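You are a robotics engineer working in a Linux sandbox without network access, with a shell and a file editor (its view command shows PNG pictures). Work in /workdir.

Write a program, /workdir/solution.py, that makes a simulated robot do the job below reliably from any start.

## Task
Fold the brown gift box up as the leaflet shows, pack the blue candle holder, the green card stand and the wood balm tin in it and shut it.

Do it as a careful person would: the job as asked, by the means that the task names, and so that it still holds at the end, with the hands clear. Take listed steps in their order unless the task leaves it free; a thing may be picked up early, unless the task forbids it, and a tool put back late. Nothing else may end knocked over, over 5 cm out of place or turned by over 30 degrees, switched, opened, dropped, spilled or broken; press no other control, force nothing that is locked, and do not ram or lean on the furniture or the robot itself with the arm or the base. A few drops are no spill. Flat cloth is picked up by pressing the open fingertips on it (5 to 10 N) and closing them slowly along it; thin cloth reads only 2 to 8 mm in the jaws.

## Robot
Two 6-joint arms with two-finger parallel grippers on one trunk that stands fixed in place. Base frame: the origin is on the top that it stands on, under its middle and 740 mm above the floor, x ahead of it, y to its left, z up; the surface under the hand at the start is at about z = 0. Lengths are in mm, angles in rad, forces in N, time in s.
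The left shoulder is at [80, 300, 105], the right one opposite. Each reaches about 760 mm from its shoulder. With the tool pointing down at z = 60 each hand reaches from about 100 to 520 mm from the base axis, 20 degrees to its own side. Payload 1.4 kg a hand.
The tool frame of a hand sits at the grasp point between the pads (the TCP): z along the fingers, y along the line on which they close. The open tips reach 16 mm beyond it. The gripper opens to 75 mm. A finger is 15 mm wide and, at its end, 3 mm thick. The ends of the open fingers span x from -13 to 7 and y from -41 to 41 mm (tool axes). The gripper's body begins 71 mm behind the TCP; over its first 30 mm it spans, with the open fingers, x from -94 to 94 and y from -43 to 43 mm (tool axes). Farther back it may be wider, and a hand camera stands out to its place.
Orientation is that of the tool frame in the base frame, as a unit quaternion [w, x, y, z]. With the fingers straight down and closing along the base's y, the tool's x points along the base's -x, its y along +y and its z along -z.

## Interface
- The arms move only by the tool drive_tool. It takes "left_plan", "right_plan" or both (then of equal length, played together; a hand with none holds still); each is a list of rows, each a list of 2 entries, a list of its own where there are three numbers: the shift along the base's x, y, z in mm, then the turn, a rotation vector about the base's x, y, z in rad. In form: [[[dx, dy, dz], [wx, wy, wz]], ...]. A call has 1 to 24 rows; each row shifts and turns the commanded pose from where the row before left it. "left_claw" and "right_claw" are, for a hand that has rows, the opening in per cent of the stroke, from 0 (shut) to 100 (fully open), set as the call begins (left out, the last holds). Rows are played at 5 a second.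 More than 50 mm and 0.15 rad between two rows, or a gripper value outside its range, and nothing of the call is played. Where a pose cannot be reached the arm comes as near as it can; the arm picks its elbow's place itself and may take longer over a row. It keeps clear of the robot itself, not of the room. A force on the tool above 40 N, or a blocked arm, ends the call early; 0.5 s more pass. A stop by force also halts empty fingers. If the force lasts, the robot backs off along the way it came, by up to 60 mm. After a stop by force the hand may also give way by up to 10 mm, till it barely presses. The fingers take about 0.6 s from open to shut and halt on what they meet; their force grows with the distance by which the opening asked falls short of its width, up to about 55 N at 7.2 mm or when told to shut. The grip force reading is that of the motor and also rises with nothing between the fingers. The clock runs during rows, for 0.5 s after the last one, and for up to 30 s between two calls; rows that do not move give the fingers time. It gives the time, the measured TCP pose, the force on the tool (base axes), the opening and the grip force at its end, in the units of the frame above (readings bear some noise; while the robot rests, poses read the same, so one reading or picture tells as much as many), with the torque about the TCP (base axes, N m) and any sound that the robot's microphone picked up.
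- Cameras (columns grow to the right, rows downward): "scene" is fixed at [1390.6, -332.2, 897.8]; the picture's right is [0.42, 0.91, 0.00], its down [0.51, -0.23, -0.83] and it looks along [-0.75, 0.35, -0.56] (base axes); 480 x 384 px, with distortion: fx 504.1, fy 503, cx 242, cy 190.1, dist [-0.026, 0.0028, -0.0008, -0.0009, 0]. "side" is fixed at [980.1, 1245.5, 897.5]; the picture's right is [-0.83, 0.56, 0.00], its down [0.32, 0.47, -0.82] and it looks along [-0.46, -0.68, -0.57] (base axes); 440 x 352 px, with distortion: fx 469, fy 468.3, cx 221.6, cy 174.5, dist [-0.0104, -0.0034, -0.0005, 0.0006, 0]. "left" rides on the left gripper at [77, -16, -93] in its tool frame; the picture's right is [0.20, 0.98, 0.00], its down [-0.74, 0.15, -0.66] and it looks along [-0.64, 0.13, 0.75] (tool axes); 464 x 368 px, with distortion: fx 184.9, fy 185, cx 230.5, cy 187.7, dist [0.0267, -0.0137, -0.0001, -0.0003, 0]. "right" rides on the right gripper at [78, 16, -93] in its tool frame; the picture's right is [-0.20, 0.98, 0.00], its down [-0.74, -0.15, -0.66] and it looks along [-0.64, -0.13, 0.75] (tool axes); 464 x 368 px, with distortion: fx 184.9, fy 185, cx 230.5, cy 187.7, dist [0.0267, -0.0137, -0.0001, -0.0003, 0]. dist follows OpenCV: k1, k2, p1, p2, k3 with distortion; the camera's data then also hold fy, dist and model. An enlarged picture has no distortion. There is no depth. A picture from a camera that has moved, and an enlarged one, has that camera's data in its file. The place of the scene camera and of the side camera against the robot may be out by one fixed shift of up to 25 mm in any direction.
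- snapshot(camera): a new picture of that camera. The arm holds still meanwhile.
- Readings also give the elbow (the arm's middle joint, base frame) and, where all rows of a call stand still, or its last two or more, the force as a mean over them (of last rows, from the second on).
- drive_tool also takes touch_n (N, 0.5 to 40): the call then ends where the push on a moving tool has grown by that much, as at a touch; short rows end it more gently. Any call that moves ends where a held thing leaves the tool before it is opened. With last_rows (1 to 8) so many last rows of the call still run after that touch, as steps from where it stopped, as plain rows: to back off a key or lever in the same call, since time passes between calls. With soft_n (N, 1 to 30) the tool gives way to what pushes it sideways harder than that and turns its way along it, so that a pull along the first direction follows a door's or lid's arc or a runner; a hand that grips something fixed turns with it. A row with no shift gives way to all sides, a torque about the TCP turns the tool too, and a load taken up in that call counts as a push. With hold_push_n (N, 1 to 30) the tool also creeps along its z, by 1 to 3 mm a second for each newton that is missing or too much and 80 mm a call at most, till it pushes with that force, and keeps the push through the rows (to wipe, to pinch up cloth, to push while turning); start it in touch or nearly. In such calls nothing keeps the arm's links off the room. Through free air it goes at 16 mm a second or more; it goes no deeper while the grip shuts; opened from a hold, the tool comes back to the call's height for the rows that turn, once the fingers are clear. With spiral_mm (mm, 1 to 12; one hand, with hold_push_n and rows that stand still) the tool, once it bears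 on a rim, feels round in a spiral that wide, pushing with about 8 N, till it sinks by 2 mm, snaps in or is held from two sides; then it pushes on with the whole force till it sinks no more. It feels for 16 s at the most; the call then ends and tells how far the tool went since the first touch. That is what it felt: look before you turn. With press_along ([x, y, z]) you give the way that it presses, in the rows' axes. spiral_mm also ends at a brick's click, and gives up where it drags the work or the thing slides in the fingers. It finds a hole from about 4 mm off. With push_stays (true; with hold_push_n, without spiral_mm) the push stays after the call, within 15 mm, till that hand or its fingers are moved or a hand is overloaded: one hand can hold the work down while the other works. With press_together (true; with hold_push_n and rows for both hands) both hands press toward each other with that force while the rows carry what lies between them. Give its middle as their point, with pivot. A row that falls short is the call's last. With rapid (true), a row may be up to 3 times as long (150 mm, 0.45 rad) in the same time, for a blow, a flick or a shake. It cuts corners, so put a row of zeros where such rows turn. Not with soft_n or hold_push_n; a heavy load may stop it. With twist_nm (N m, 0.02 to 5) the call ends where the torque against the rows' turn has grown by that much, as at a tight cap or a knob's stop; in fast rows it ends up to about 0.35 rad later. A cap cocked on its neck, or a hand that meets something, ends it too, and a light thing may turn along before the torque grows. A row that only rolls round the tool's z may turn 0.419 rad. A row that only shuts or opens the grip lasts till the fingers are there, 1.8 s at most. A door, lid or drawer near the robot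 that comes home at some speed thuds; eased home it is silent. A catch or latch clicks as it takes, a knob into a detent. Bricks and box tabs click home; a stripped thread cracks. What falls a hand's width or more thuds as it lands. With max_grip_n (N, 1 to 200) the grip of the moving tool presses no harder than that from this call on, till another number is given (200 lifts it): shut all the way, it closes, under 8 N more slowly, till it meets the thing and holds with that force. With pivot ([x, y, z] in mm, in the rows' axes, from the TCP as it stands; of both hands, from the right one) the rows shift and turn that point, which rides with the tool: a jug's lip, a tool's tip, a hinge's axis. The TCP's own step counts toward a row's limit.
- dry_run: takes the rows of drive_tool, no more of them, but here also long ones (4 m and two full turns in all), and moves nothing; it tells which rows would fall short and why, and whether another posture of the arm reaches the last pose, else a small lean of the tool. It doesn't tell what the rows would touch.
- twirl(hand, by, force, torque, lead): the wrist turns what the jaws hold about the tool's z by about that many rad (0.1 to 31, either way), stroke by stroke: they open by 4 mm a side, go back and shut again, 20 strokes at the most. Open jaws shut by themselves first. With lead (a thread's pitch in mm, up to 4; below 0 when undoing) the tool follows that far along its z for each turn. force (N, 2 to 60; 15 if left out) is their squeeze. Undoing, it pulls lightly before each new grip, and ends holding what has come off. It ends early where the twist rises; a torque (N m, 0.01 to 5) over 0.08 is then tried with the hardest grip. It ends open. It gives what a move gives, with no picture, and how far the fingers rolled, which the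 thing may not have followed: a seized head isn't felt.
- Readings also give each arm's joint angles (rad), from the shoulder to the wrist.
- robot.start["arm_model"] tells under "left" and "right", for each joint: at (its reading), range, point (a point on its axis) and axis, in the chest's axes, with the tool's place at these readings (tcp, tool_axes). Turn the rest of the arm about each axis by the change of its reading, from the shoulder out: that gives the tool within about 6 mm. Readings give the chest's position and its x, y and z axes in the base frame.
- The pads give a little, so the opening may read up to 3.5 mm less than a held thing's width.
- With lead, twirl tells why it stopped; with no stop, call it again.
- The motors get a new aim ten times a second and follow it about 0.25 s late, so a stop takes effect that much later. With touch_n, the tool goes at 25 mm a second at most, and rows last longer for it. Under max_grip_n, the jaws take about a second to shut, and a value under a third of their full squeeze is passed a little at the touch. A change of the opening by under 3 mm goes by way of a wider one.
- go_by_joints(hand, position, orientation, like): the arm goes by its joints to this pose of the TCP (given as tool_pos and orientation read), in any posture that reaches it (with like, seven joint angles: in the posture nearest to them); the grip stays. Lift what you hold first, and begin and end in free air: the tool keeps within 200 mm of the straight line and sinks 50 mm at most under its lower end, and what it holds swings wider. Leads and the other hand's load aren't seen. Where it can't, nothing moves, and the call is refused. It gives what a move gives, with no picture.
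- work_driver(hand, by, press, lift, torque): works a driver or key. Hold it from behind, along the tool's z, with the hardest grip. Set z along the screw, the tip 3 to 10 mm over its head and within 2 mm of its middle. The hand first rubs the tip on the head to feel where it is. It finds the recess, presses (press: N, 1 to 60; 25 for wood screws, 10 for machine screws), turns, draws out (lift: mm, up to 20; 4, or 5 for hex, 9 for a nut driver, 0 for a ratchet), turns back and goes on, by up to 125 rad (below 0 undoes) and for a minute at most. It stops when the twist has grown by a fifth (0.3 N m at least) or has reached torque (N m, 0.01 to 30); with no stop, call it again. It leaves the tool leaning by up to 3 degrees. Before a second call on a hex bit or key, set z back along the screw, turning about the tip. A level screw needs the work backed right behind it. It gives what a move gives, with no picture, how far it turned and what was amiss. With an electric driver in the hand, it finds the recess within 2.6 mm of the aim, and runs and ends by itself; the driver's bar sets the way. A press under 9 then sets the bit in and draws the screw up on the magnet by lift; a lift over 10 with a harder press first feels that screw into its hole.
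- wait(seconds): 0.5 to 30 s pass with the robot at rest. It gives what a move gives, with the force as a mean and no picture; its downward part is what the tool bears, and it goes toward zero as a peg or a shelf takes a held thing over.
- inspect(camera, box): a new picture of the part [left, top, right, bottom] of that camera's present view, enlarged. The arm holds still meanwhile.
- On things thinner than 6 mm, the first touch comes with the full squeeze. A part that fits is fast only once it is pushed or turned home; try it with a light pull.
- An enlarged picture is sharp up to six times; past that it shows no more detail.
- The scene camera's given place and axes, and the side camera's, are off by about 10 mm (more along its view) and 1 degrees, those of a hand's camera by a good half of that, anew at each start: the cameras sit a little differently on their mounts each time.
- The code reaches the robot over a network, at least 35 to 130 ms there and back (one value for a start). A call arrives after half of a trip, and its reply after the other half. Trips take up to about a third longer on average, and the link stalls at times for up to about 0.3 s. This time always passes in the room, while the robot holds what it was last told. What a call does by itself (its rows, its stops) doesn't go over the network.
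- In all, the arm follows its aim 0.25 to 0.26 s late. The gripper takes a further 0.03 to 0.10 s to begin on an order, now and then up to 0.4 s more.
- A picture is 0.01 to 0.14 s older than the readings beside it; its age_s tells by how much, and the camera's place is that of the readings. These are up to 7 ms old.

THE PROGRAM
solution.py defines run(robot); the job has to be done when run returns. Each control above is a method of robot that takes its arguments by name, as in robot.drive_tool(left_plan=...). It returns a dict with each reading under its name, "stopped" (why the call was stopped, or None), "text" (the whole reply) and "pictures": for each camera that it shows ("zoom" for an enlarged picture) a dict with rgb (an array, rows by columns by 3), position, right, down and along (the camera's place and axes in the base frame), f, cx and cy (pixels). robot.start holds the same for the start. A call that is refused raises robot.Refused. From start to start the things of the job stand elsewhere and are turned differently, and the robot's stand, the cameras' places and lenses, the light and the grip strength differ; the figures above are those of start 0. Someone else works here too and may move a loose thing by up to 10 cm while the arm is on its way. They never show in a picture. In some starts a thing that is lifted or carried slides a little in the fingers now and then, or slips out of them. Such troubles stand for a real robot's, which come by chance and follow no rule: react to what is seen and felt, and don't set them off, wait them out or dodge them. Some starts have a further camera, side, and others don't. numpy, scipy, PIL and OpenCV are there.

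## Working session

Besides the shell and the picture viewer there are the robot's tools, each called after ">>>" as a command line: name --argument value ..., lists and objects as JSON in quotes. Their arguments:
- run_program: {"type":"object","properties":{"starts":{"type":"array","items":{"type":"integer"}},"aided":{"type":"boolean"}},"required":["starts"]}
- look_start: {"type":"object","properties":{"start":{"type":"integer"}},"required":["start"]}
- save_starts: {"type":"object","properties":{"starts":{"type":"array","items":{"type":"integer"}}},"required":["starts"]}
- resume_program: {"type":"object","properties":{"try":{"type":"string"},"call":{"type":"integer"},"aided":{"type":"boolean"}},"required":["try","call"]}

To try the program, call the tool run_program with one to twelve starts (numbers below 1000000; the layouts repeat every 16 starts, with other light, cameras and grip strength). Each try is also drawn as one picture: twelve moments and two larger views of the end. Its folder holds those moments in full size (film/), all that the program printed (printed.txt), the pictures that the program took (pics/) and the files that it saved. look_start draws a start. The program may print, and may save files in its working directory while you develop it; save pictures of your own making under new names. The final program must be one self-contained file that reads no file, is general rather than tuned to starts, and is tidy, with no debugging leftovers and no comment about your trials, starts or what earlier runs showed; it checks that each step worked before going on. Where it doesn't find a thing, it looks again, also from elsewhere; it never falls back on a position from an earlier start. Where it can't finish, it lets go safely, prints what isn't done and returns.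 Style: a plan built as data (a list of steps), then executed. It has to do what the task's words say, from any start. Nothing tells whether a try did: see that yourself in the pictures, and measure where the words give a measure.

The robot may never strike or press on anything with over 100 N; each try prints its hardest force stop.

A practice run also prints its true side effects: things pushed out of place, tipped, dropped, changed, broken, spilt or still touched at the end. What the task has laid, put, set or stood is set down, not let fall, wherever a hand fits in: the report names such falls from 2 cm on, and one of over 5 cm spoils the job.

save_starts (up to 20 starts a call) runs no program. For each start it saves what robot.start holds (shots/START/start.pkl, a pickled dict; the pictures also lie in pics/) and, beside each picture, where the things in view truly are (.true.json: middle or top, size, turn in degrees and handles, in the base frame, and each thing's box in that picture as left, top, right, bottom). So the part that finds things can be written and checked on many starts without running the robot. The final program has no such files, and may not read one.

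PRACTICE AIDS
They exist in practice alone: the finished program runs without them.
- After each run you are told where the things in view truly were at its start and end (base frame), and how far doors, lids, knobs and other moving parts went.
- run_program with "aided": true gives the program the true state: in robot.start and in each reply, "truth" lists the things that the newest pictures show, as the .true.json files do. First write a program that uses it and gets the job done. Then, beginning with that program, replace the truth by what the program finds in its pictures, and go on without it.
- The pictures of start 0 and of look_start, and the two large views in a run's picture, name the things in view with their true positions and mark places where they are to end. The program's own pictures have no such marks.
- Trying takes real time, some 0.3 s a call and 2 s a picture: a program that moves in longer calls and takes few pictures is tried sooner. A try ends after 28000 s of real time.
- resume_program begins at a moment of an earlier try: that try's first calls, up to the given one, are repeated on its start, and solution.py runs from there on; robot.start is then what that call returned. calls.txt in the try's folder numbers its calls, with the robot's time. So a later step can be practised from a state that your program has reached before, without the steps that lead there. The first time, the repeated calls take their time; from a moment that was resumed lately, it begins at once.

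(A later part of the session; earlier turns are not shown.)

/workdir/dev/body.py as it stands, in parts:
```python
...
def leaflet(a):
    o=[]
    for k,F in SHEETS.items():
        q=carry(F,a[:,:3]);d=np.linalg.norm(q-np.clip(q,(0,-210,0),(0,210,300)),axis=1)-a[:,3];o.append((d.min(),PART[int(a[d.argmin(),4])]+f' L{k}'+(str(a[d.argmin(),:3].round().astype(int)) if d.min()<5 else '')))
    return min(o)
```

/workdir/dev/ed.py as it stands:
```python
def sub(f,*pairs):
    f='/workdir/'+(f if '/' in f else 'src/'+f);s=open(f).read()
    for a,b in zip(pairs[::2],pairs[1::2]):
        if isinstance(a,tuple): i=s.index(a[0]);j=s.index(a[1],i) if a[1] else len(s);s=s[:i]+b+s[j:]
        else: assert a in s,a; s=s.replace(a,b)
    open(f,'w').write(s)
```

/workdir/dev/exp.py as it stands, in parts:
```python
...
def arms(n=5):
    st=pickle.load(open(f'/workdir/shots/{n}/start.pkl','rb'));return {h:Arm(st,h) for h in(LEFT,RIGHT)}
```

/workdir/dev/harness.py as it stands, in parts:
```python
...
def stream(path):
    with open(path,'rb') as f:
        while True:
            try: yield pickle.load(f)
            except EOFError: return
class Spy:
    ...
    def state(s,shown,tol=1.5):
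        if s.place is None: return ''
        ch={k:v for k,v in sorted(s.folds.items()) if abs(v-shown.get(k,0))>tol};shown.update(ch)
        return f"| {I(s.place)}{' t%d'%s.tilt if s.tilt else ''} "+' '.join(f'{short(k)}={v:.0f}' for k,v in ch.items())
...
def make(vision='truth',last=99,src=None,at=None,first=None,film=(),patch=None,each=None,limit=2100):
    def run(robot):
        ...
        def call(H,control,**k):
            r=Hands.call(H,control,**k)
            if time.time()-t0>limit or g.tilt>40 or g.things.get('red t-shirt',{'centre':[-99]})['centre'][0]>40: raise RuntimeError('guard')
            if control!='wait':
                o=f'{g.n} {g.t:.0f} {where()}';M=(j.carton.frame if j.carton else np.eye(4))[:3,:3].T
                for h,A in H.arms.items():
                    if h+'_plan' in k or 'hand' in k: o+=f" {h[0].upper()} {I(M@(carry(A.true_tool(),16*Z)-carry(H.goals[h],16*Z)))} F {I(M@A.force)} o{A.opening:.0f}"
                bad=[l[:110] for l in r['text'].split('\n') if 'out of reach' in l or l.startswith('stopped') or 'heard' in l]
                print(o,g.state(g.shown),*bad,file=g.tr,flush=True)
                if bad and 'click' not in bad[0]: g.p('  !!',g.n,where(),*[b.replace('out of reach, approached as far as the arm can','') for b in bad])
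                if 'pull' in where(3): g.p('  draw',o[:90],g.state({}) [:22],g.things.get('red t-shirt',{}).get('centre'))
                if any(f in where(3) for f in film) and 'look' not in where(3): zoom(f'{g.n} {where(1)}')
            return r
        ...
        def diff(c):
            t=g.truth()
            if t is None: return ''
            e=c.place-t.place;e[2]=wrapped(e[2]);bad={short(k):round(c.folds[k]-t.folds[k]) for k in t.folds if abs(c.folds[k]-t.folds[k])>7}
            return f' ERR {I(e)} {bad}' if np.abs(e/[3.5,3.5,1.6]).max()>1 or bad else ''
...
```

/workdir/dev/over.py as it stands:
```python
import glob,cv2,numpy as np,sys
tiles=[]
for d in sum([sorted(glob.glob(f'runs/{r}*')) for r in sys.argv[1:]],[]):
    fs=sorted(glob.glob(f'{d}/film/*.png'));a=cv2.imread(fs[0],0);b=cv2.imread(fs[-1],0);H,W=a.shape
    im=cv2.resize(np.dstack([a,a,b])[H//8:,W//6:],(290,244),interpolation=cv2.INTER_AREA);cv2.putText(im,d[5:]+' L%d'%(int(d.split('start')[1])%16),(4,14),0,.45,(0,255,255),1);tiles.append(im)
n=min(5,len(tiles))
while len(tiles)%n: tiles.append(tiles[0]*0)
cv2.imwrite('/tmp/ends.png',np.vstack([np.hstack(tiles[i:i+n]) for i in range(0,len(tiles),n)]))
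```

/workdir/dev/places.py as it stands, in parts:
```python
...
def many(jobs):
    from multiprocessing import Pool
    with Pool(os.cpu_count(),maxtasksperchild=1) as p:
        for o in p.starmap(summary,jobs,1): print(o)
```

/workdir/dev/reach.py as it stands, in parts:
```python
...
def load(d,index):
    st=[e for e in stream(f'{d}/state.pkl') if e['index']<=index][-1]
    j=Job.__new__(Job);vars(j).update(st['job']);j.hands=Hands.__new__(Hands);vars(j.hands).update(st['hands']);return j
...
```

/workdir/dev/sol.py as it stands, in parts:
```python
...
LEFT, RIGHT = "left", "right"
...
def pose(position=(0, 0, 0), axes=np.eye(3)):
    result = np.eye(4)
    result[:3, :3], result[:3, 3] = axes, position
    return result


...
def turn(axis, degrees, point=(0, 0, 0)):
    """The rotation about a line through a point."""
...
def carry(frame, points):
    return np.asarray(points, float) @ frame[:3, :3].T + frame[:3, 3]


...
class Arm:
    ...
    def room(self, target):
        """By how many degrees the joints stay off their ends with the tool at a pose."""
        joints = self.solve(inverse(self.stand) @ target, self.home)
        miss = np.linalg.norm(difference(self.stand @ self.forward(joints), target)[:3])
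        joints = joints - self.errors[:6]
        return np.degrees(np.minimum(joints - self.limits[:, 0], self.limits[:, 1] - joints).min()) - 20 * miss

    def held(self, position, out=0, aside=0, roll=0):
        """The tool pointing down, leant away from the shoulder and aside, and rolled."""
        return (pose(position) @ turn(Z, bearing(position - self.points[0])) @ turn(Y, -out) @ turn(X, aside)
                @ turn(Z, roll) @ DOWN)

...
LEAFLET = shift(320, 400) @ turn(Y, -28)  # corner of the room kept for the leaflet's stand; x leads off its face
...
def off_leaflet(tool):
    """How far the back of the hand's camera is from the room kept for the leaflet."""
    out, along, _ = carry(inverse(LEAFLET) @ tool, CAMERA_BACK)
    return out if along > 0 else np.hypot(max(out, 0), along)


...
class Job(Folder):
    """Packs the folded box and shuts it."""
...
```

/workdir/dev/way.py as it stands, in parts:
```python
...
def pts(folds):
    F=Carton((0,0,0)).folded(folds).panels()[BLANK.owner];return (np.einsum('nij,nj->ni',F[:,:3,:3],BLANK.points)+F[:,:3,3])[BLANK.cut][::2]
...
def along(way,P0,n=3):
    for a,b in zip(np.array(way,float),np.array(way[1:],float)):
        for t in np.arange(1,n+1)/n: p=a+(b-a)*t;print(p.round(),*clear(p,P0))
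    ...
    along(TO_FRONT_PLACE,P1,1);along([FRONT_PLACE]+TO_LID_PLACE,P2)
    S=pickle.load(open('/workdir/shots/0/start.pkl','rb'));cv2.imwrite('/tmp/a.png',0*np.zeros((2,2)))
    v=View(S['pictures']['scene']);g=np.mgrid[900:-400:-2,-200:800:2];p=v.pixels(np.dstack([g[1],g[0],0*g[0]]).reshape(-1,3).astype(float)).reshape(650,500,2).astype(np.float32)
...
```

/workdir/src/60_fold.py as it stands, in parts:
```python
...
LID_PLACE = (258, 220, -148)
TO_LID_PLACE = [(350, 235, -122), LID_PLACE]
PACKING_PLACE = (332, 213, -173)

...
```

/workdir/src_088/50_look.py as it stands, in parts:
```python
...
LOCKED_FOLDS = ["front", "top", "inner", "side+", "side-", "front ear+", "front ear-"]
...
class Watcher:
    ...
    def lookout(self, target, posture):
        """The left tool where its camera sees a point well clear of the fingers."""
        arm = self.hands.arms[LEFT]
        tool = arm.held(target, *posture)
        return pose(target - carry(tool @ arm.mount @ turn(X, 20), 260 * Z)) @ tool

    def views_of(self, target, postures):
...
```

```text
truly, at the end (base frame, mm): brown gift box middle [332.0, 217.0, 2.0], turned -81.0 degrees; blue candle holder middle [309.0, 177.0, 13.0], turned -170.0 degrees; brown gift box inside top [334.0, 218.0, 3.0], turned -81.0 degrees; green card stand middle [326.0, 251.0, 13.0], turned -170.0 degrees; wood balm tin middle [376.0, 186.0, 13.0], turned 153.0 degrees; folded green t-shirt middle [455.0, -245.0, 31.0], turned 91.0 degrees; blue t-shirt middle [208.0, -283.0, 31.0], its own corners (two of the hem, then the upper outer ends) [[285.0, -276.0, 1.0], [213.0, -286.0, 1.0], [157.0, -182.0, 1.0], [262.0, -358.0, 1.0]], the middle of its top edge [123.0, -259.0, 5.0], 20% lying open; folded green t-shirt middle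 [445.0, -249.0, 10.0], turned 89.0 degrees; brown gift box left back ear middle [400.0, 289.0, 26.0], turned to 90.0 degrees (shut 90.0, open 0.0); brown gift box left lid wing middle [320.0, 299.0, 31.0], turned to 87.7 degrees (shut 90.0, open 0.0); brown gift box left side middle [318.0, 303.0, 26.0], turned to 89.2 degrees (shut 90.0, open 0.0); brown gift box back wall middle [412.0, 231.0, 26.0], turned to 90.5 degrees (shut 90.0, open 0.0); box leaflet middle [175.0, 601.0, 133.0], turned 95.0 degrees; brown gift box lid middle [336.0, 218.0, 50.0], turned to 89.9 degrees (shut 90.0, open 0.0); grey order tray middle [359.0, -27.0, 6.0], turned 97.0 degrees; brown gift box left front ear middle [245.0, 262.0, 26.0], turned to 89.6 degrees (shut 90.0, open 0.0)
truly, parts that move: brown gift box right side turns from 90 (shut) to 0 (open) degrees: 0 at the start, 0 to 149.8 on the way, 89.2 at the end; brown gift box right back ear turns from 90 (shut) to 0 (open) degrees: 0 at the start, -28.1 to 172 on the way, 90 at the end; brown gift box back wall turns from 90 (shut) to 0 (open) degrees: -0 at the start, -1.4 to 90.5 on the way, 90.5 at the end; brown gift box front wall turns from 90 (shut) to 0 (open) degrees: -0 at the start, -2.5 to 90.6 on the way, 89.4 at the end; brown gift box right front ear turns from 90 (shut) to 0 (open) degrees: -0 at the start, -28 to 160.3 on the way, 89.6 at the end; brown gift box left side turns from 90 (shut) to 0 (open) degrees: 0 at the start, 0 to 149.4 on the way, 89.2 at the end; brown gift box wall top turns from 90 (shut) to 0 (open) degrees: -0 at the start, -0.2 to 96.9 on the way, 89 at the end; brown gift box right lid wing turns from 90 (shut) to 0 (open) degrees: 0 at the start, 0 to 172 on the way, 94.3 at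 the end
crease the second wing: stopped in row 3 (left hand): the force on the tool passed its limit at 40 N (the readings are from after the stop); the commanded pose is now the measured one
crease the flap: stopped in row 5 (left hand): the force on the tool passed its limit at 40 N (the readings are from after the stop); the commanded pose is now the measured one
The box is packed and shut.

start 317: the program ran to its end; ended at 1485 s after 931 calls; force stops 3, the hardest at 40 N; side effects: none; picture: runs/088_start317/film.png
truly, at the start (base frame, mm): brown gift box middle [448.0, 233.0, 2.0], turned 83.0 degrees; blue candle holder middle [328.0, -23.0, 14.0], turned 86.0 degrees; brown gift box inside top [446.0, 233.0, 3.0], turned 83.0 degrees; green card stand middle [413.0, -29.0, 14.0], turned 86.0 degrees; wood balm tin middle [498.0, -34.0, 14.0], turned 86.0 degrees; folded green t-shirt middle [455.0, -245.0, 31.0], turned 91.0 degrees; folded green t-shirt middle [445.0, -249.0, 10.0], turned 89.0 degrees; brown gift box right back ear middle [356.0, 355.0, 2.0], turned to 0.0 degrees (shut 90.0, open 0.0); brown gift box back wall middle [342.0, 245.0, 2.0], turned to -0.0 degrees (shut 90.0, open 0.0); brown gift box right side middle [461.0, 343.0, 2.0], turned to 0.0 degrees (shut 90.0, open 0.0); brown gift box right lid wing middle [251.0, 357.0, 2.0], turned to 0.0 degrees (shut 90.0, open 0.0); brown gift box lid middle [242.0, 256.0, 2.0], turned to 0.0 degrees (shut 90.0, open 0.0); brown gift box right front ear middle [567.0, 330.0, 2.0], turned to -0.0 degrees (shut 90.0, open 0.0); brown gift box front wall middle [554.0, 220.0, 2.0], turned to -0.0 degrees (shut 90.0, open 0.0); brown gift box left back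 ear middle [330.0, 134.0, 2.0], turned to 0.0 degrees (shut 90.0, open 0.0); brown gift box left side middle [435.0, 122.0, 2.0], turned to 0.0 degrees (shut 90.0, open 0.0)
truly, at the end (base frame, mm): brown gift box middle [328.0, 223.0, 2.0], turned -85.0 degrees; blue candle holder middle [306.0, 183.0, 13.0], turned 124.0 degrees; green card stand middle [324.0, 254.0, 13.0], turned -175.0 degrees; wood balm tin middle [372.0, 191.0, 13.0], turned 137.0 degrees; folded green t-shirt middle [455.0, -245.0, 31.0], turned 91.0 degrees; blue t-shirt middle [208.0, -283.0, 31.0], its own corners (two of the hem, then the upper outer ends) [[285.0, -276.0, 1.0], [213.0, -286.0, 1.0], [157.0, -182.0, 1.0], [262.0, -358.0, 1.0]], the middle of its top edge [123.0, -259.0, 5.0], 20% lying open; folded green t-shirt middle [445.0, -249.0, 10.0], turned 89.0 degrees; brown gift box left lid wing middle [324.0, 306.0, 30.0], turned to 87.8 degrees (shut 90.0, open 0.0); brown gift box left side middle [320.0, 309.0, 26.0], turned to 89.3 degrees (shut 90.0, open 0.0); brown gift box back wall middle [410.0, 231.0, 26.0], turned to 88.0 degrees (shut 90.0, open 0.0); box leaflet middle [182.0, 634.0, 133.0], turned 96.0 degrees; brown gift box lid middle [335.0, 223.0, 49.0], turned to 92.9 degrees (shut 90.0, open 0.0); brown gift box left front ear middle [245.0, 273.0, 26.0], turned to 89.6 degrees (shut 90.0, open 0.0); grey order tray middle [413.0, -29.0, 6.0], turned 86.0 degrees; brown gift box wall top middle [250.0, 216.0, 51.0], turned to 90.1 degrees (shut 90.0, open 0.0); brown gift box right back ear middle [412.0, 171.0, 26.0], turned to 89.6 degrees (shut 90.0, open 0.0)
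truly, parts that move: brown gift box right back ear turns from 90 (shut) to 0 (open) degrees: 0 at the start, -28.2 to 172 on the way, 89.6 at the end; brown gift box back wall turns from 90 (shut) to 0 (open) degrees: -0 at the start, -1.3 to 90.5 on the way, 88 at the end; brown gift box right side turns from 90 (shut) to 0 (open) degrees: 0 at the start, 0 to 149.9 on the way, 89.3 at the end; brown gift box right lid wing turns from 90 (shut) to 0 (open) degrees: 0 at the start, 0 to 172 on the way, 95.3 at the end; brown gift box lid turns from 90 (shut) to 0 (open) degrees: 0 at the start, -1.3 to 92.9 on the way, 92.9 at the end; brown gift box right front ear turns from 90 (shut) to 0 (open) degrees: -0 at the start, -28.1 to 159.8 on the way, 89.6 at the end; brown gift box front wall turns from 90 (shut) to 0 (open) degrees: -0 at the start, -2 to 90.6 on the way, 89.4 at the end; brown gift box left back ear turns from 90 (shut) to 0 (open) degrees: 0 at the start, -26.9 to 162.6 on the way, 89.6 at the end
crease the second side: stopped in row 4 (left hand): the force on the tool passed its limit at 40 N (the readings are from after the stop); the commanded pose is now the measured one
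crease the second side: stopped in row 3 (left hand): the force on the tool passed its limit at 40 N (the readings are from after the stop); the commanded pose is now the measured one
crease the second wing: stopped in row 4 (left hand): the force on the tool passed its limit at 40 N (the readings are from after the stop); the commanded pose is now the measured one
The box is packed and shut.

start 319: the program ran to its end; ended at 1370 s after 862 calls; force stops 1, the hardest at 40 N; side effects: none; picture: runs/088_start319/film.png
truly, at the start (base frame, mm): brown gift box middle [369.0, 266.0, 2.0], turned 115.0 degrees; blue candle holder middle [273.0, -15.0, 14.0], turned 88.0 degrees; brown gift box inside top [367.0, 266.0, 3.0], turned 115.0 degrees; green card stand middle [358.0, -17.0, 14.0], turned 88.0 degrees; wood balm tin middle [443.0, -19.0, 14.0], turned 88.0 degrees; folded green t-shirt middle [455.0, -245.0, 31.0], turned 91.0 degrees; folded green t-shirt middle [445.0, -249.0, 10.0], turned 89.0 degrees; brown gift box front wall middle [465.0, 312.0, 2.0], turned to -0.0 degrees (shut 90.0, open 0.0); brown gift box wall top middle [490.0, 324.0, 2.0], turned to -0.0 degrees (shut 90.0, open 0.0); brown gift box right side middle [321.0, 367.0, 2.0], turned to 0.0 degrees (shut 90.0, open 0.0); brown gift box right front ear middle [419.0, 413.0, 2.0], turned to -0.0 degrees (shut 90.0, open 0.0); brown gift box inner wall middle [515.0, 335.0, 2.0], turned to 0.0 degrees (shut 90.0, open 0.0); brown gift box left side middle [416.0, 166.0, 2.0], turned to 0.0 degrees (shut 90.0, open 0.0); brown gift box left front ear middle [513.0, 212.0, 2.0], turned to -0.0 degrees (shut 90.0, open 0.0); brown gift box back wall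 middle [273.0, 221.0, 2.0], turned to -0.0 degrees (shut 90.0, open 0.0); blue t-shirt middle [208.0, -283.0, 31.0], its own corners (two of the hem, then the upper outer ends) [[285.0, -276.0, 1.0], [213.0, -286.0, 1.0], [157.0, -182.0, 1.0], [262.0, -358.0, 1.0]], the middle of its top edge [123.0, -259.0, 5.0], 20% lying open
truly, at the end (base frame, mm): brown gift box middle [315.0, 220.0, 2.0], turned -83.0 degrees; blue candle holder middle [291.0, 184.0, 13.0], turned 125.0 degrees; brown gift box inside top [317.0, 220.0, 3.0], turned -83.0 degrees; green card stand middle [311.0, 254.0, 13.0], turned -174.0 degrees; wood balm tin middle [359.0, 191.0, 13.0], turned 140.0 degrees; blue t-shirt middle [208.0, -283.0, 31.0], its own corners (two of the hem, then the upper outer ends) [[285.0, -276.0, 1.0], [213.0, -286.0, 1.0], [157.0, -182.0, 1.0], [262.0, -358.0, 1.0]], the middle of its top edge [123.0, -259.0, 5.0], 20% lying open; folded green t-shirt middle [455.0, -245.0, 31.0], turned 91.0 degrees; folded green t-shirt middle [445.0, -249.0, 10.0], turned 89.0 degrees; brown gift box left back ear middle [386.0, 288.0, 26.0], turned to 90.1 degrees (shut 90.0, open 0.0); brown gift box left lid wing middle [309.0, 303.0, 31.0], turned to 87.8 degrees (shut 90.0, open 0.0); brown gift box left side middle [305.0, 306.0, 26.0], turned to 89.3 degrees (shut 90.0, open 0.0); brown gift box back wall middle [397.0, 230.0, 26.0], turned to 88.7 degrees (shut 90.0, open 0.0); brown gift box lid middle [321.0, 221.0, 49.0], turned to 92.1 degrees (shut 90.0, open 0.0); brown gift box left front ear middle [231.0, 268.0, 26.0], turned to 89.6 degrees (shut 90.0, open 0.0); grey order tray middle [358.0, -19.0, 6.0], turned 89.0 degrees; box leaflet middle [137.0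, 626.0, 133.0], turned 101.0 degrees
truly, parts that move: brown gift box front wall turns from 90 (shut) to 0 (open) degrees: -0 at the start, -1.2 to 90.6 on the way, 89.4 at the end; brown gift box wall top turns from 90 (shut) to 0 (open) degrees: -0 at the start, -0.2 to 97.4 on the way, 88.1 at the end; brown gift box right side turns from 90 (shut) to 0 (open) degrees: 0 at the start, 0 to 149.4 on the way, 89.3 at the end; brown gift box right front ear turns from 90 (shut) to 0 (open) degrees: -0 at the start, -27.4 to 160.1 on the way, 89.6 at the end; brown gift box inner wall turns from 90 (shut) to 0 (open) degrees: 0 at the start, -0.1 to 108.7 on the way, 91.1 at the end; brown gift box left side turns from 90 (shut) to 0 (open) degrees: 0 at the start, 0 to 149.3 on the way, 89.3 at the end; brown gift box left front ear turns from 90 (shut) to 0 (open) degrees: -0 at the start, -26.5 to 163.8 on the way, 89.6 at the end; brown gift box back wall turns from 90 (shut) to 0 (open) degrees: -0 at the start, -1.3 to 90.5 on the way, 88.7 at the end
crease the second side: stopped in row 4 (left hand): the force on the tool passed its limit at 40 N (the readings are from after the stop); the commanded pose is now the measured one
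The box is packed and shut.
```

```bash
cd /workdir; python3 dev/over.py 088; cp /tmp/ends.png /tmp/over.png; cat dev/ends.py; python3 dev/ends.py 088
```

```text
import sys,glob,re,cv2,numpy as np
run=sys.argv[1];tiles=[]
for d in sorted(glob.glob(f'runs/{run}_*')):
    fs=sorted(glob.glob(d+'/pics/*_left.png'),key=lambda f:int(re.findall(r'(\d+)_left',f)[0]))[-2:]
    for f in fs:
        im=cv2.imread(f)[30:230,112:352];im=cv2.resize(im,None,fx=1.4,fy=1.4,interpolation=cv2.INTER_CUBIC)
        im=np.clip(im*(110/im.mean()),0,255).astype(np.uint8)
        cv2.putText(im,d.split('start')[1],(4,16),0,.55,(0,255,255),1);tiles.append(im)
while len(tiles)%4: tiles.append(tiles[0]*0)
cv2.imwrite('/tmp/ends.png',np.vstack([np.hstack(tiles[i:i+4]) for i in range(0,len(tiles),4)]))
```

View /tmp/over.png

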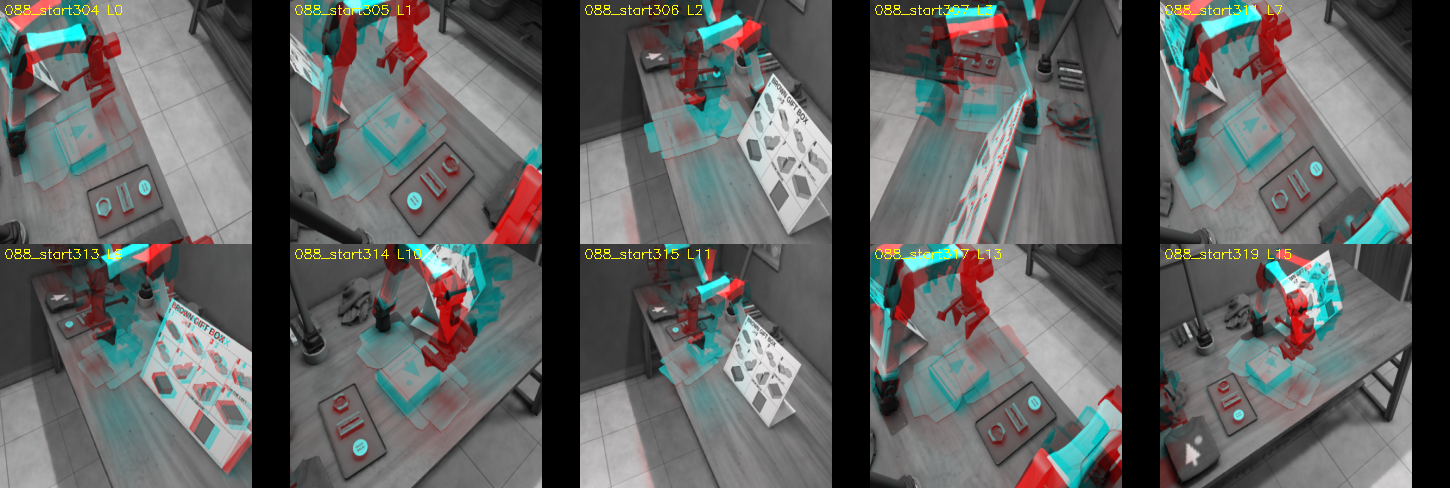

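View /tmp/ends.png

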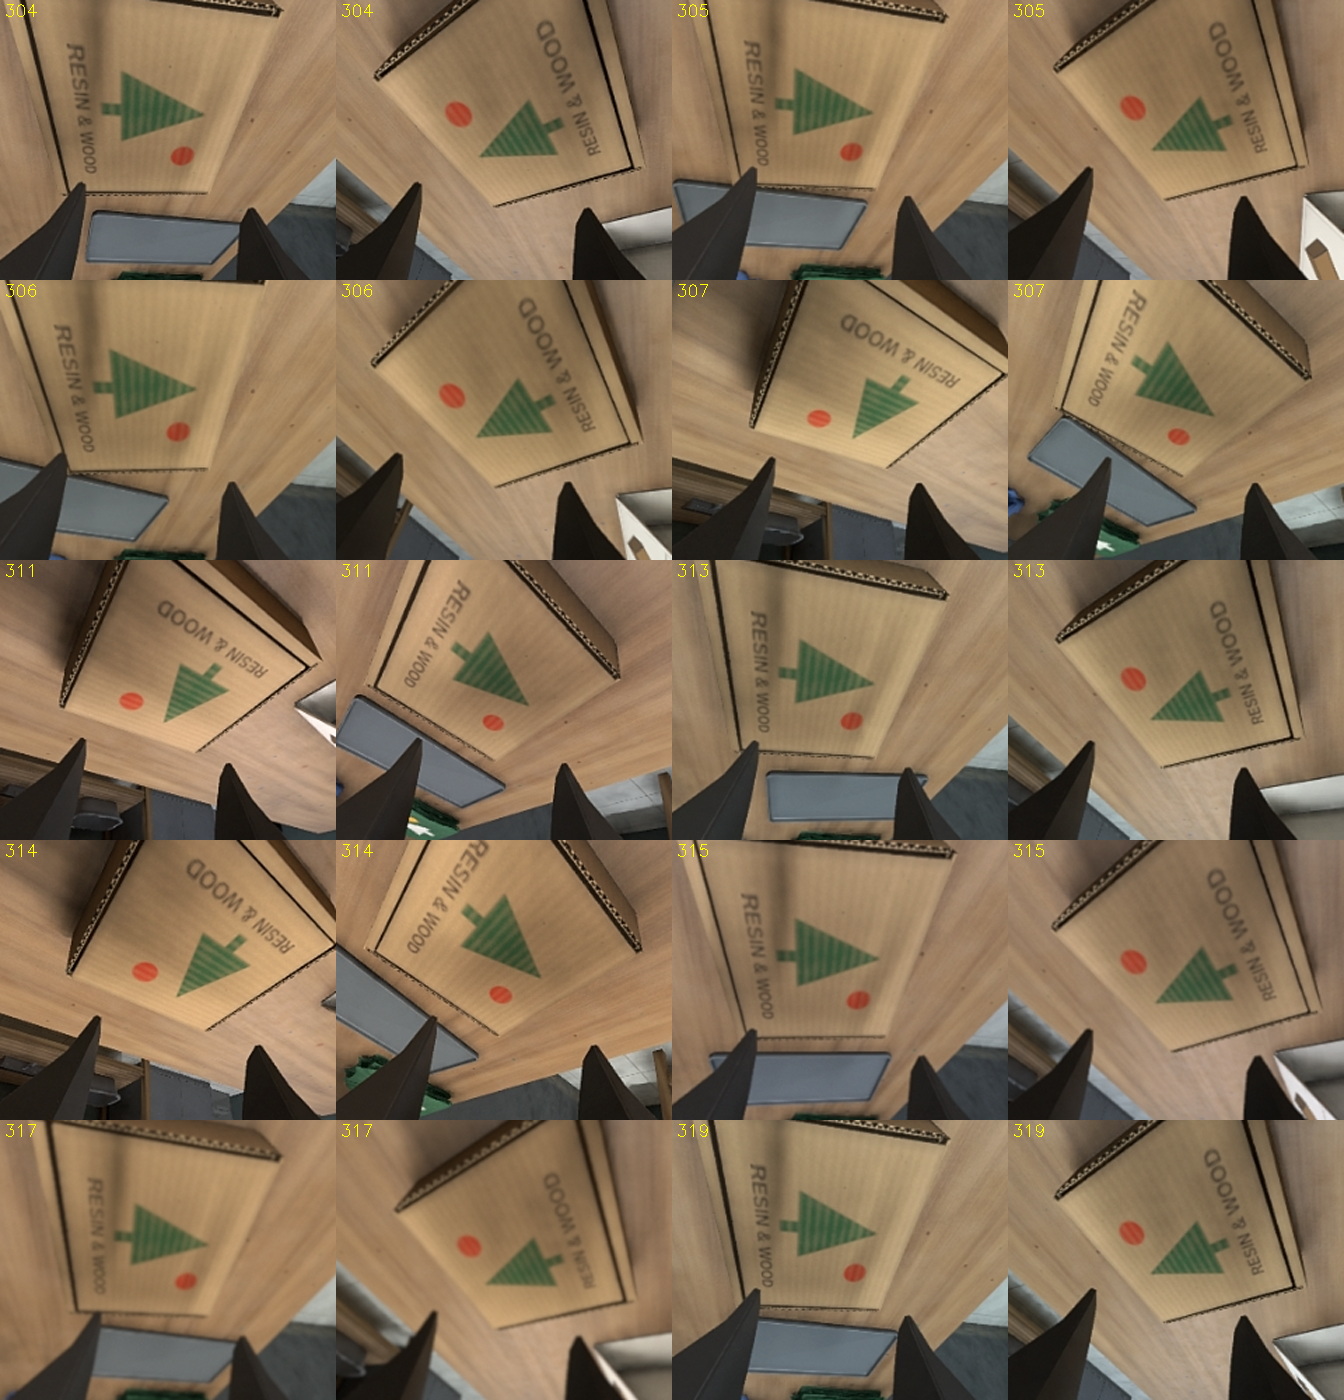

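```bash
cd /workdir && python3 - <<'E'
import glob,re,cv2,numpy as np,sys
sys.path.insert(0,'dev')
tiles=[]
for d in sorted(glob.glob('runs/088_*')):
    n=lambda f:int(re.findall(r'(\d+)_[a-z]+\.png',f)[0])
    R=sorted(map(n,glob.glob(d+'/pics/*_right.png')));first=[r for r in R if r>40][0]
    f=[f for f in sorted(glob.glob(d+'/pics/*_left.png'),key=n) if n(f)<first][-6]
    im=cv2.imread(f)[20:240,102:362];im=np.clip(im*(110/im.mean()),0,255).astype(np.uint8);cv2.putText(im,d[-3:],(4,16),0,.55,(0,255,255),1);tiles.append(im)
A=np.vstack([np.hstack(tiles[:5]),np.hstack(tiles[5:])])
fs=sorted(glob.glob('runs/088_start307/film/*.png'));o=[]
for f in (fs[0],fs[-1]):
    im=cv2.imread(f);H,W=im.shape[:2];o.append(cv2.resize(im[int(.38*H):int(.72*H),int(.58*W):int(.98*W)],(650,420),interpolation=cv2.INTER_CUBIC))
cv2.imwrite('/tmp/a.png',np.vstack([A,np.hstack(o)]))
from harness import *
last=None
for e in stream('runs/086_start259/data.pkl'):
    t=e['things'].get('red t-shirt')
    if t and t['centre']!=last: last=t['centre'];print(e['step'],e['n'],last)
E
grep -h "draw" runs/086_start259/out.txt | sed -n '1p;$p'; grep -l "red t-shirt" shots/3/pics/*.true.json shots/3/*.json 2>/dev/null; python3 - <<'E'
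import json,glob
for n in (3,0,5):
  for f in glob.glob(f'/workdir/shots/{n}/**/*.true.json',recursive=True):
    J=json.load(open(f));J=J if isinstance(J,list) else J.get('things',[])
    for t in J:
        if 'red' in t['name']: print(n,f[-20:],t['centre'])
E
```

```text
2 179 [-137.0, 267.0, 26.0]
  draw 155 228 draw_out:1093 <genexpr>:1093 L 8 2 2 F 2 -1 5 o7 R -10 8 5 F -8 1 2 o2 | 288 272 10 t3 back=- [-110.0, 272.0, 28.0]
  draw 163 240 draw_out:1094 pull:1077 L -9 0 1 F -2 -1 5 o7 R 3 1 4 F -3 -3 0 o2 | 357 268 7 s-=65 [-134.0, 267.0, 26.0]
```

View /tmp/a.png

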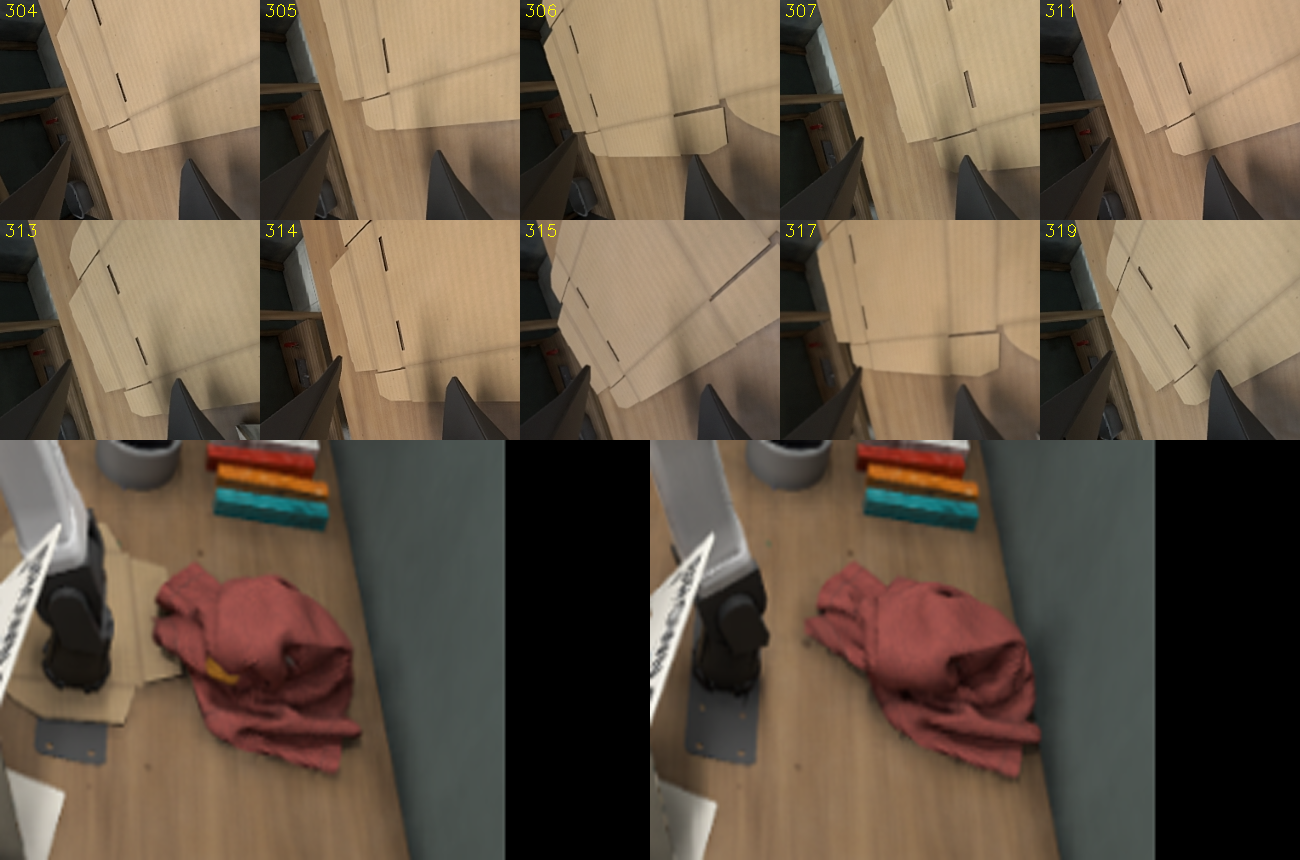

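```bash
cd /workdir && python3 - <<'E'
import glob,re,cv2,numpy as np,sys,collections
sys.path.insert(0,'dev')
tiles=[]
for d in sorted(glob.glob('runs/088_*')):
    n=lambda f:int(re.findall(r'(\d+)_[a-z]+\.png',f)[0])
    R=sorted(map(n,glob.glob(d+'/pics/*_right.png')));first=R[int(np.argmax(np.diff(R)))+1]
    f=[f for f in sorted(glob.glob(d+'/pics/*_left.png'),key=n) if n(f)<first][-2]
    im=cv2.imread(f)[20:240,102:362];im=np.clip(im*(110/im.mean()),0,255).astype(np.uint8);cv2.putText(im,d[-3:],(4,16),0,.55,(0,255,255),1);tiles.append(im)
cv2.imwrite('/tmp/a.png',np.vstack([np.hstack(tiles[:5]),np.hstack(tiles[5:])]))
from harness import *
for f in sorted(glob.glob('runs/0[678]*/state.pkl')):
    L=int(f.split('start')[1].split('/')[0].split('_')[0])%16;o=[]
    try:
        for e in stream(f):
            t=e['things'].get('red t-shirt')
            if t and (not o or o[-1][1]!=t['centre']): o.append((e['index'],t['centre']))
    except Exception as x: pass
    if o: print(f[5:-10],L,o[:3])
E
grep -ho "red t-shirt[^;]\{0,50\}" -r runs/*/printed.txt start0 shots --include=*.txt --include=*.json 2>/dev/null | sort | uniq -c | head -5
```

```text
063_start12 12 [(10, [-118.0, 273.0, 31.0])]
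063_start3 3 [(2, [279.0, 568.0, 17.0]), (4, [287.0, 565.0, 16.0]), (8, [263.0, 559.0, 16.0])]
064_start3 3 [(2, [261.0, 558.0, 17.0]), (4, [267.0, 555.0, 17.0]), (4, [273.0, 554.0, 16.0])]
069_start131 3 [(2, [-97.0, 275.0, 24.0]), (3, [245.0, 493.0, 20.0])]
070_start131 3 [(2, [-97.0, 275.0, 24.0]), (3, [252.0, 469.0, 17.0])]
071_start131 3 [(2, [-60.0, 276.0, 22.0])]
072_start131 3 [(2, [-117.0, 273.0, 31.0])]
073_start131 3 [(2, [-138.0, 268.0, 26.0])]
074_start147 3 [(2, [-123.0, 267.0, 26.0])]
074_start163 3 [(2, [-121.0, 268.0, 25.0])]
077_start179 3 [(2, [-140.0, 267.0, 26.0])]
085_start227 3 [(2, [-135.0, 266.0, 27.0])]
085_start243 3 [(2, [-133.0, 270.0, 27.0])]
086_start259 3 [(2, [-137.0, 267.0, 26.0])]
```

View /tmp/a.png

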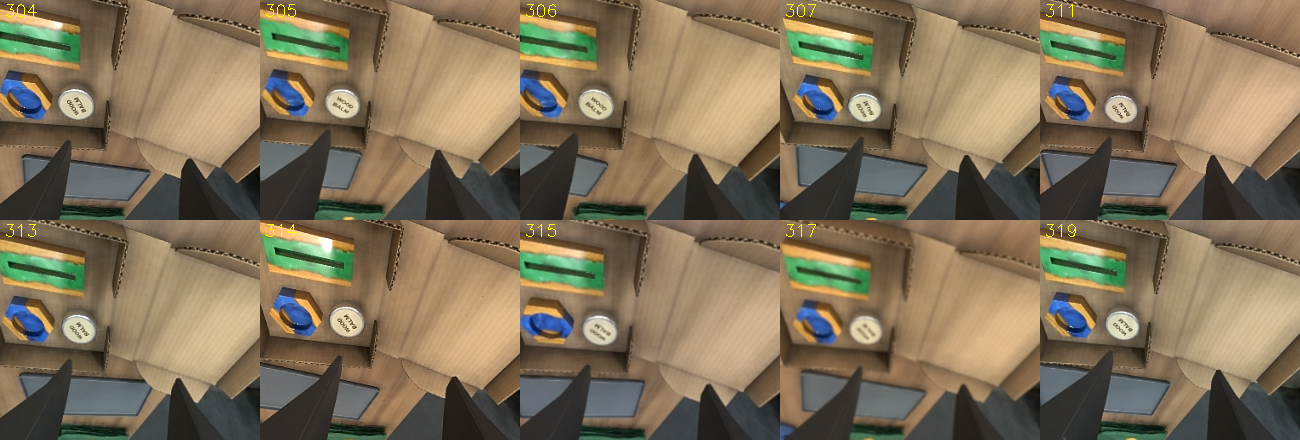

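```bash
cd /workdir; python3 - <<'E'
import glob,cv2,numpy as np
for d,box in(('088_start313',(.72,.55,.95,.8)),):
    fs=sorted(glob.glob(f'runs/{d}/film/*.png'));p=None
    for f in fs:
        im=cv2.imread(f,0).astype(float);H,W=im.shape;c=im[int(box[1]*H):int(box[3]*H),int(box[0]*W):int(box[2]*W)]
        if p is not None: print(f[-14:],np.round(cv2.phaseCorrelate(p,c)[0],1),end='; ')
        p=c
E
echo; grep -E "^[0-9]+ " runs/086_start233/out.txt | sed -E 's/^([0-9]+) .* t([0-9]+) c.*/\1:\2/' | tr '\n' ' '; python3 - <<'E'
import sys;sys.path.insert(0,'/workdir/dev')
from places import *
many([(17,20,None,(258+dx,220+dy,-148+dh),None,9,0,dict(leaf=0)) for dx,dy,dh in((-22,0,0),(0,22,0),(-14,0,7),(-25,10,5))]+[(20,26,None,None,(332+dx,213+dy,-173),9,2,dict(leaf=-3)) for dx,dy in((-20,0),(-14,14))]+[(4,16,(398+dx,298+dy,-107+dh),None,None,9,0,dict(leaf=0)) for dx,dy,dh in((-22,0,0),(-14,14,3))])
E
```

```text
ilm/01_40s.png [-0.  0.]; lm/02_102s.png [-0.  0.]; lm/03_147s.png [ 0. -0.]; lm/04_206s.png [0. 0.]; lm/05_331s.png [-0.  0.]; lm/06_460s.png [ 0. -0.]; lm/07_703s.png [-0.  0.]; lm/08_825s.png [ 0. -0.]; lm/09_968s.png [0. 0.]; m/10_1191s.png [-0. -0.]; m/11_1370s.png [10.   6.3]; 
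0:117 1:145 1:183 1:210 3:242 4:294 4:325 5:378 6:421 7:460 8:500 9:539 10:583 12:691 14:723 15:755 16:797 17:837 17:866 17:895 18:930 18:959 19:998 19:1029 19:1059 20:1111 21:1153 22:1198 23:1240 24:1365   (236, 220, -148) 
   leaf: 18look -10 stalk L9[192 444 253]
  (258, 242, -148) 
  (244, 220, -141) 
   leaf: 18look -17 stalk L9[183 448 253], 18creas -6 finger L9[313 443   6]
  (233, 230, -143) 
   leaf: 18look -18 stalk L10[172 451 253], 18creas -8 body L9[274 428 104]
   (312, 213, -173)
   leaf: 24shut:1530 hold_lid:1440 -5 wrist L11[198 379 230], 24shut:1540 -11 body L9[238 419 140]
   (318, 227, -173)
   leaf: 24shut:1530 hold_lid:1440 -7 wrist L9[204 393 230], 24shut:1531 -6 wrist L9[206 393 233], 24shut:1540 -17 body L9[244 433 140]
 (376, 298, -107)  
   leaf: 9turn_e -0 stalk L9[252 419 166]
 (384, 312, -104)  
   leaf: 9turn_e -0 stalk L9[252 419 166], 15sweep -0 stalk L11[215 375 158]
```

```bash
cd /workdir && python3 - <<'E'
import sys;sys.path.insert(0,'dev')
from ed import sub
sub('src/50_look.py','''        """The left tool where its camera sees a point well clear of the fingers."""''','''        """The left tool where its camera sees a point well clear of the fingers, and keeps off the leaflet."""''',
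'''        return pose(target - carry(tool @ arm.mount @ turn(X, 20), 260 * Z)) @ tool
''','''        tool = pose(target - carry(tool @ arm.mount @ turn(X, 20), 260 * Z)) @ tool
        return pose(max(0, 32 - off_leaflet(tool)) * LEAFLET[:3, 0]) @ tool
''')
sub('src/60_fold.py','PACKING_PLACE = (332, 213, -173)','PACKING_PLACE = (334, 205, -173)')
E
python3 dev/build.py; python3 - <<'E'
import sys;sys.path.insert(0,'/workdir/dev')
from places import *
real=Job.lookout;seen=set()
def lk(s,t,p):
    T=real(s,t,p);a=s.hands.arms[LEFT];h=a.held(t,*p);d=np.linalg.norm(T[:3,3]-(pose(t-carry(h@a.mount@turn(X,20),260*Z))@h)[:3,3])
    k=(s.hands.robot.step,p,round(d))
    if d>.5 and k not in seen: seen.add(k);print('  shifted',*k,round(a.room(T)),flush=True)
    return T
Job.lookout=lk
many([(0,26,None,None,None,3,0)]+[(17,20,None,(258+dx,220+dy,-148+dh),None,9,0,dict(leaf=5,room=3)) for dx,dy,dh in((-22,0,0),(-14,0,7),(-25,10,5))]+[(20,26,None,None,(334+dx,205+dy,-173),9,2,dict(leaf=-3,room=3,gap=-9,lean=-2)) for dx,dy in((0,0),(-20,0),(-14,14),(10,-15))])
from way import along,pts
along([LID_PLACE,PACKING_PLACE,(334,190,-173)],pts({**dict.fromkeys(LOCKED_FOLDS+['back ear+','back ear-'],90),'wing+':70,'wing-':70,'flap':70}),2)
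E
```

```text
  shifted 0 (12, -8, -70) 22 6
  shifted 18 (12, -8, -70) 26 10
  shifted 0 (12, -8, -70) 37 6
  shifted 0 (12, -8, -70) 19 7
  shifted 18 (12, -8, -70) 34 10
  shifted 0 (12, -8, -70) 35 5
  shifted 18 (12, -8, -70) 44 9
  shifted 0 (12, -8, -70) 9 8
  shifted 0 (12, -8, -70) 9 8
  shifted 0 (12, -8, -70) 9 8
  shifted 18 (12, -8, -70) 7 12
  shifted 0 (12, -8, -70) 9 8
3   
   leaf: 0look 10 stalk L11, 2draw_o -16 upper L11[156 371 272], 20raise 3 upper L11[146 350 271], 24shut -1 body L9[254 411 139]
   lean: 20raise -6 l
   item: 10look 13 body L12, 10turn_ 13 body L12, 11look 13 body L12, 11right 13 body L12, 12look 13 body L12
  (236, 220, -148) 
  (244, 220, -141) 
   leaf: 18creas -6 finger L9[313 443   6]
  (233, 230, -143) 
   leaf: 18creas -8 body L9[274 428 104]
   (334, 205, -173)
   lean: 20raise_back:1315 hold_wing:1309 -6 l
   (314, 205, -173)
   leaf: 24shut:1541 -5 body L9[240 411 140]
   lean: 20raise_back:1315 hold_wing:1309 -3 l
   (320, 219, -173)
   leaf: 24shut:1541 -16 body L9[246 425 140]
   lean: 20raise_back:1315 hold_wing:1309 -6 l
   (344, 190, -173)
   lean: 20raise_back:1315 hold_wing:1309 -7 l
[ 296.  212. -160.] (92, 7) (31, 1) 85
[ 334.  205. -173.] (109, 1) (36, 1) 135
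[ 334.  198. -173.] (116, 1) (29, 1) 136
[ 334.  190. -173.] (123, 1) (21, 1) 137
```

```bash
cd /workdir && awk 'length>120' dev/sol.py; cp dev/sol.py solution.py && cp solution.py sol_089.py && cp -r src src_089 && python3 -c "import solution"
```

```text
(no output)
```

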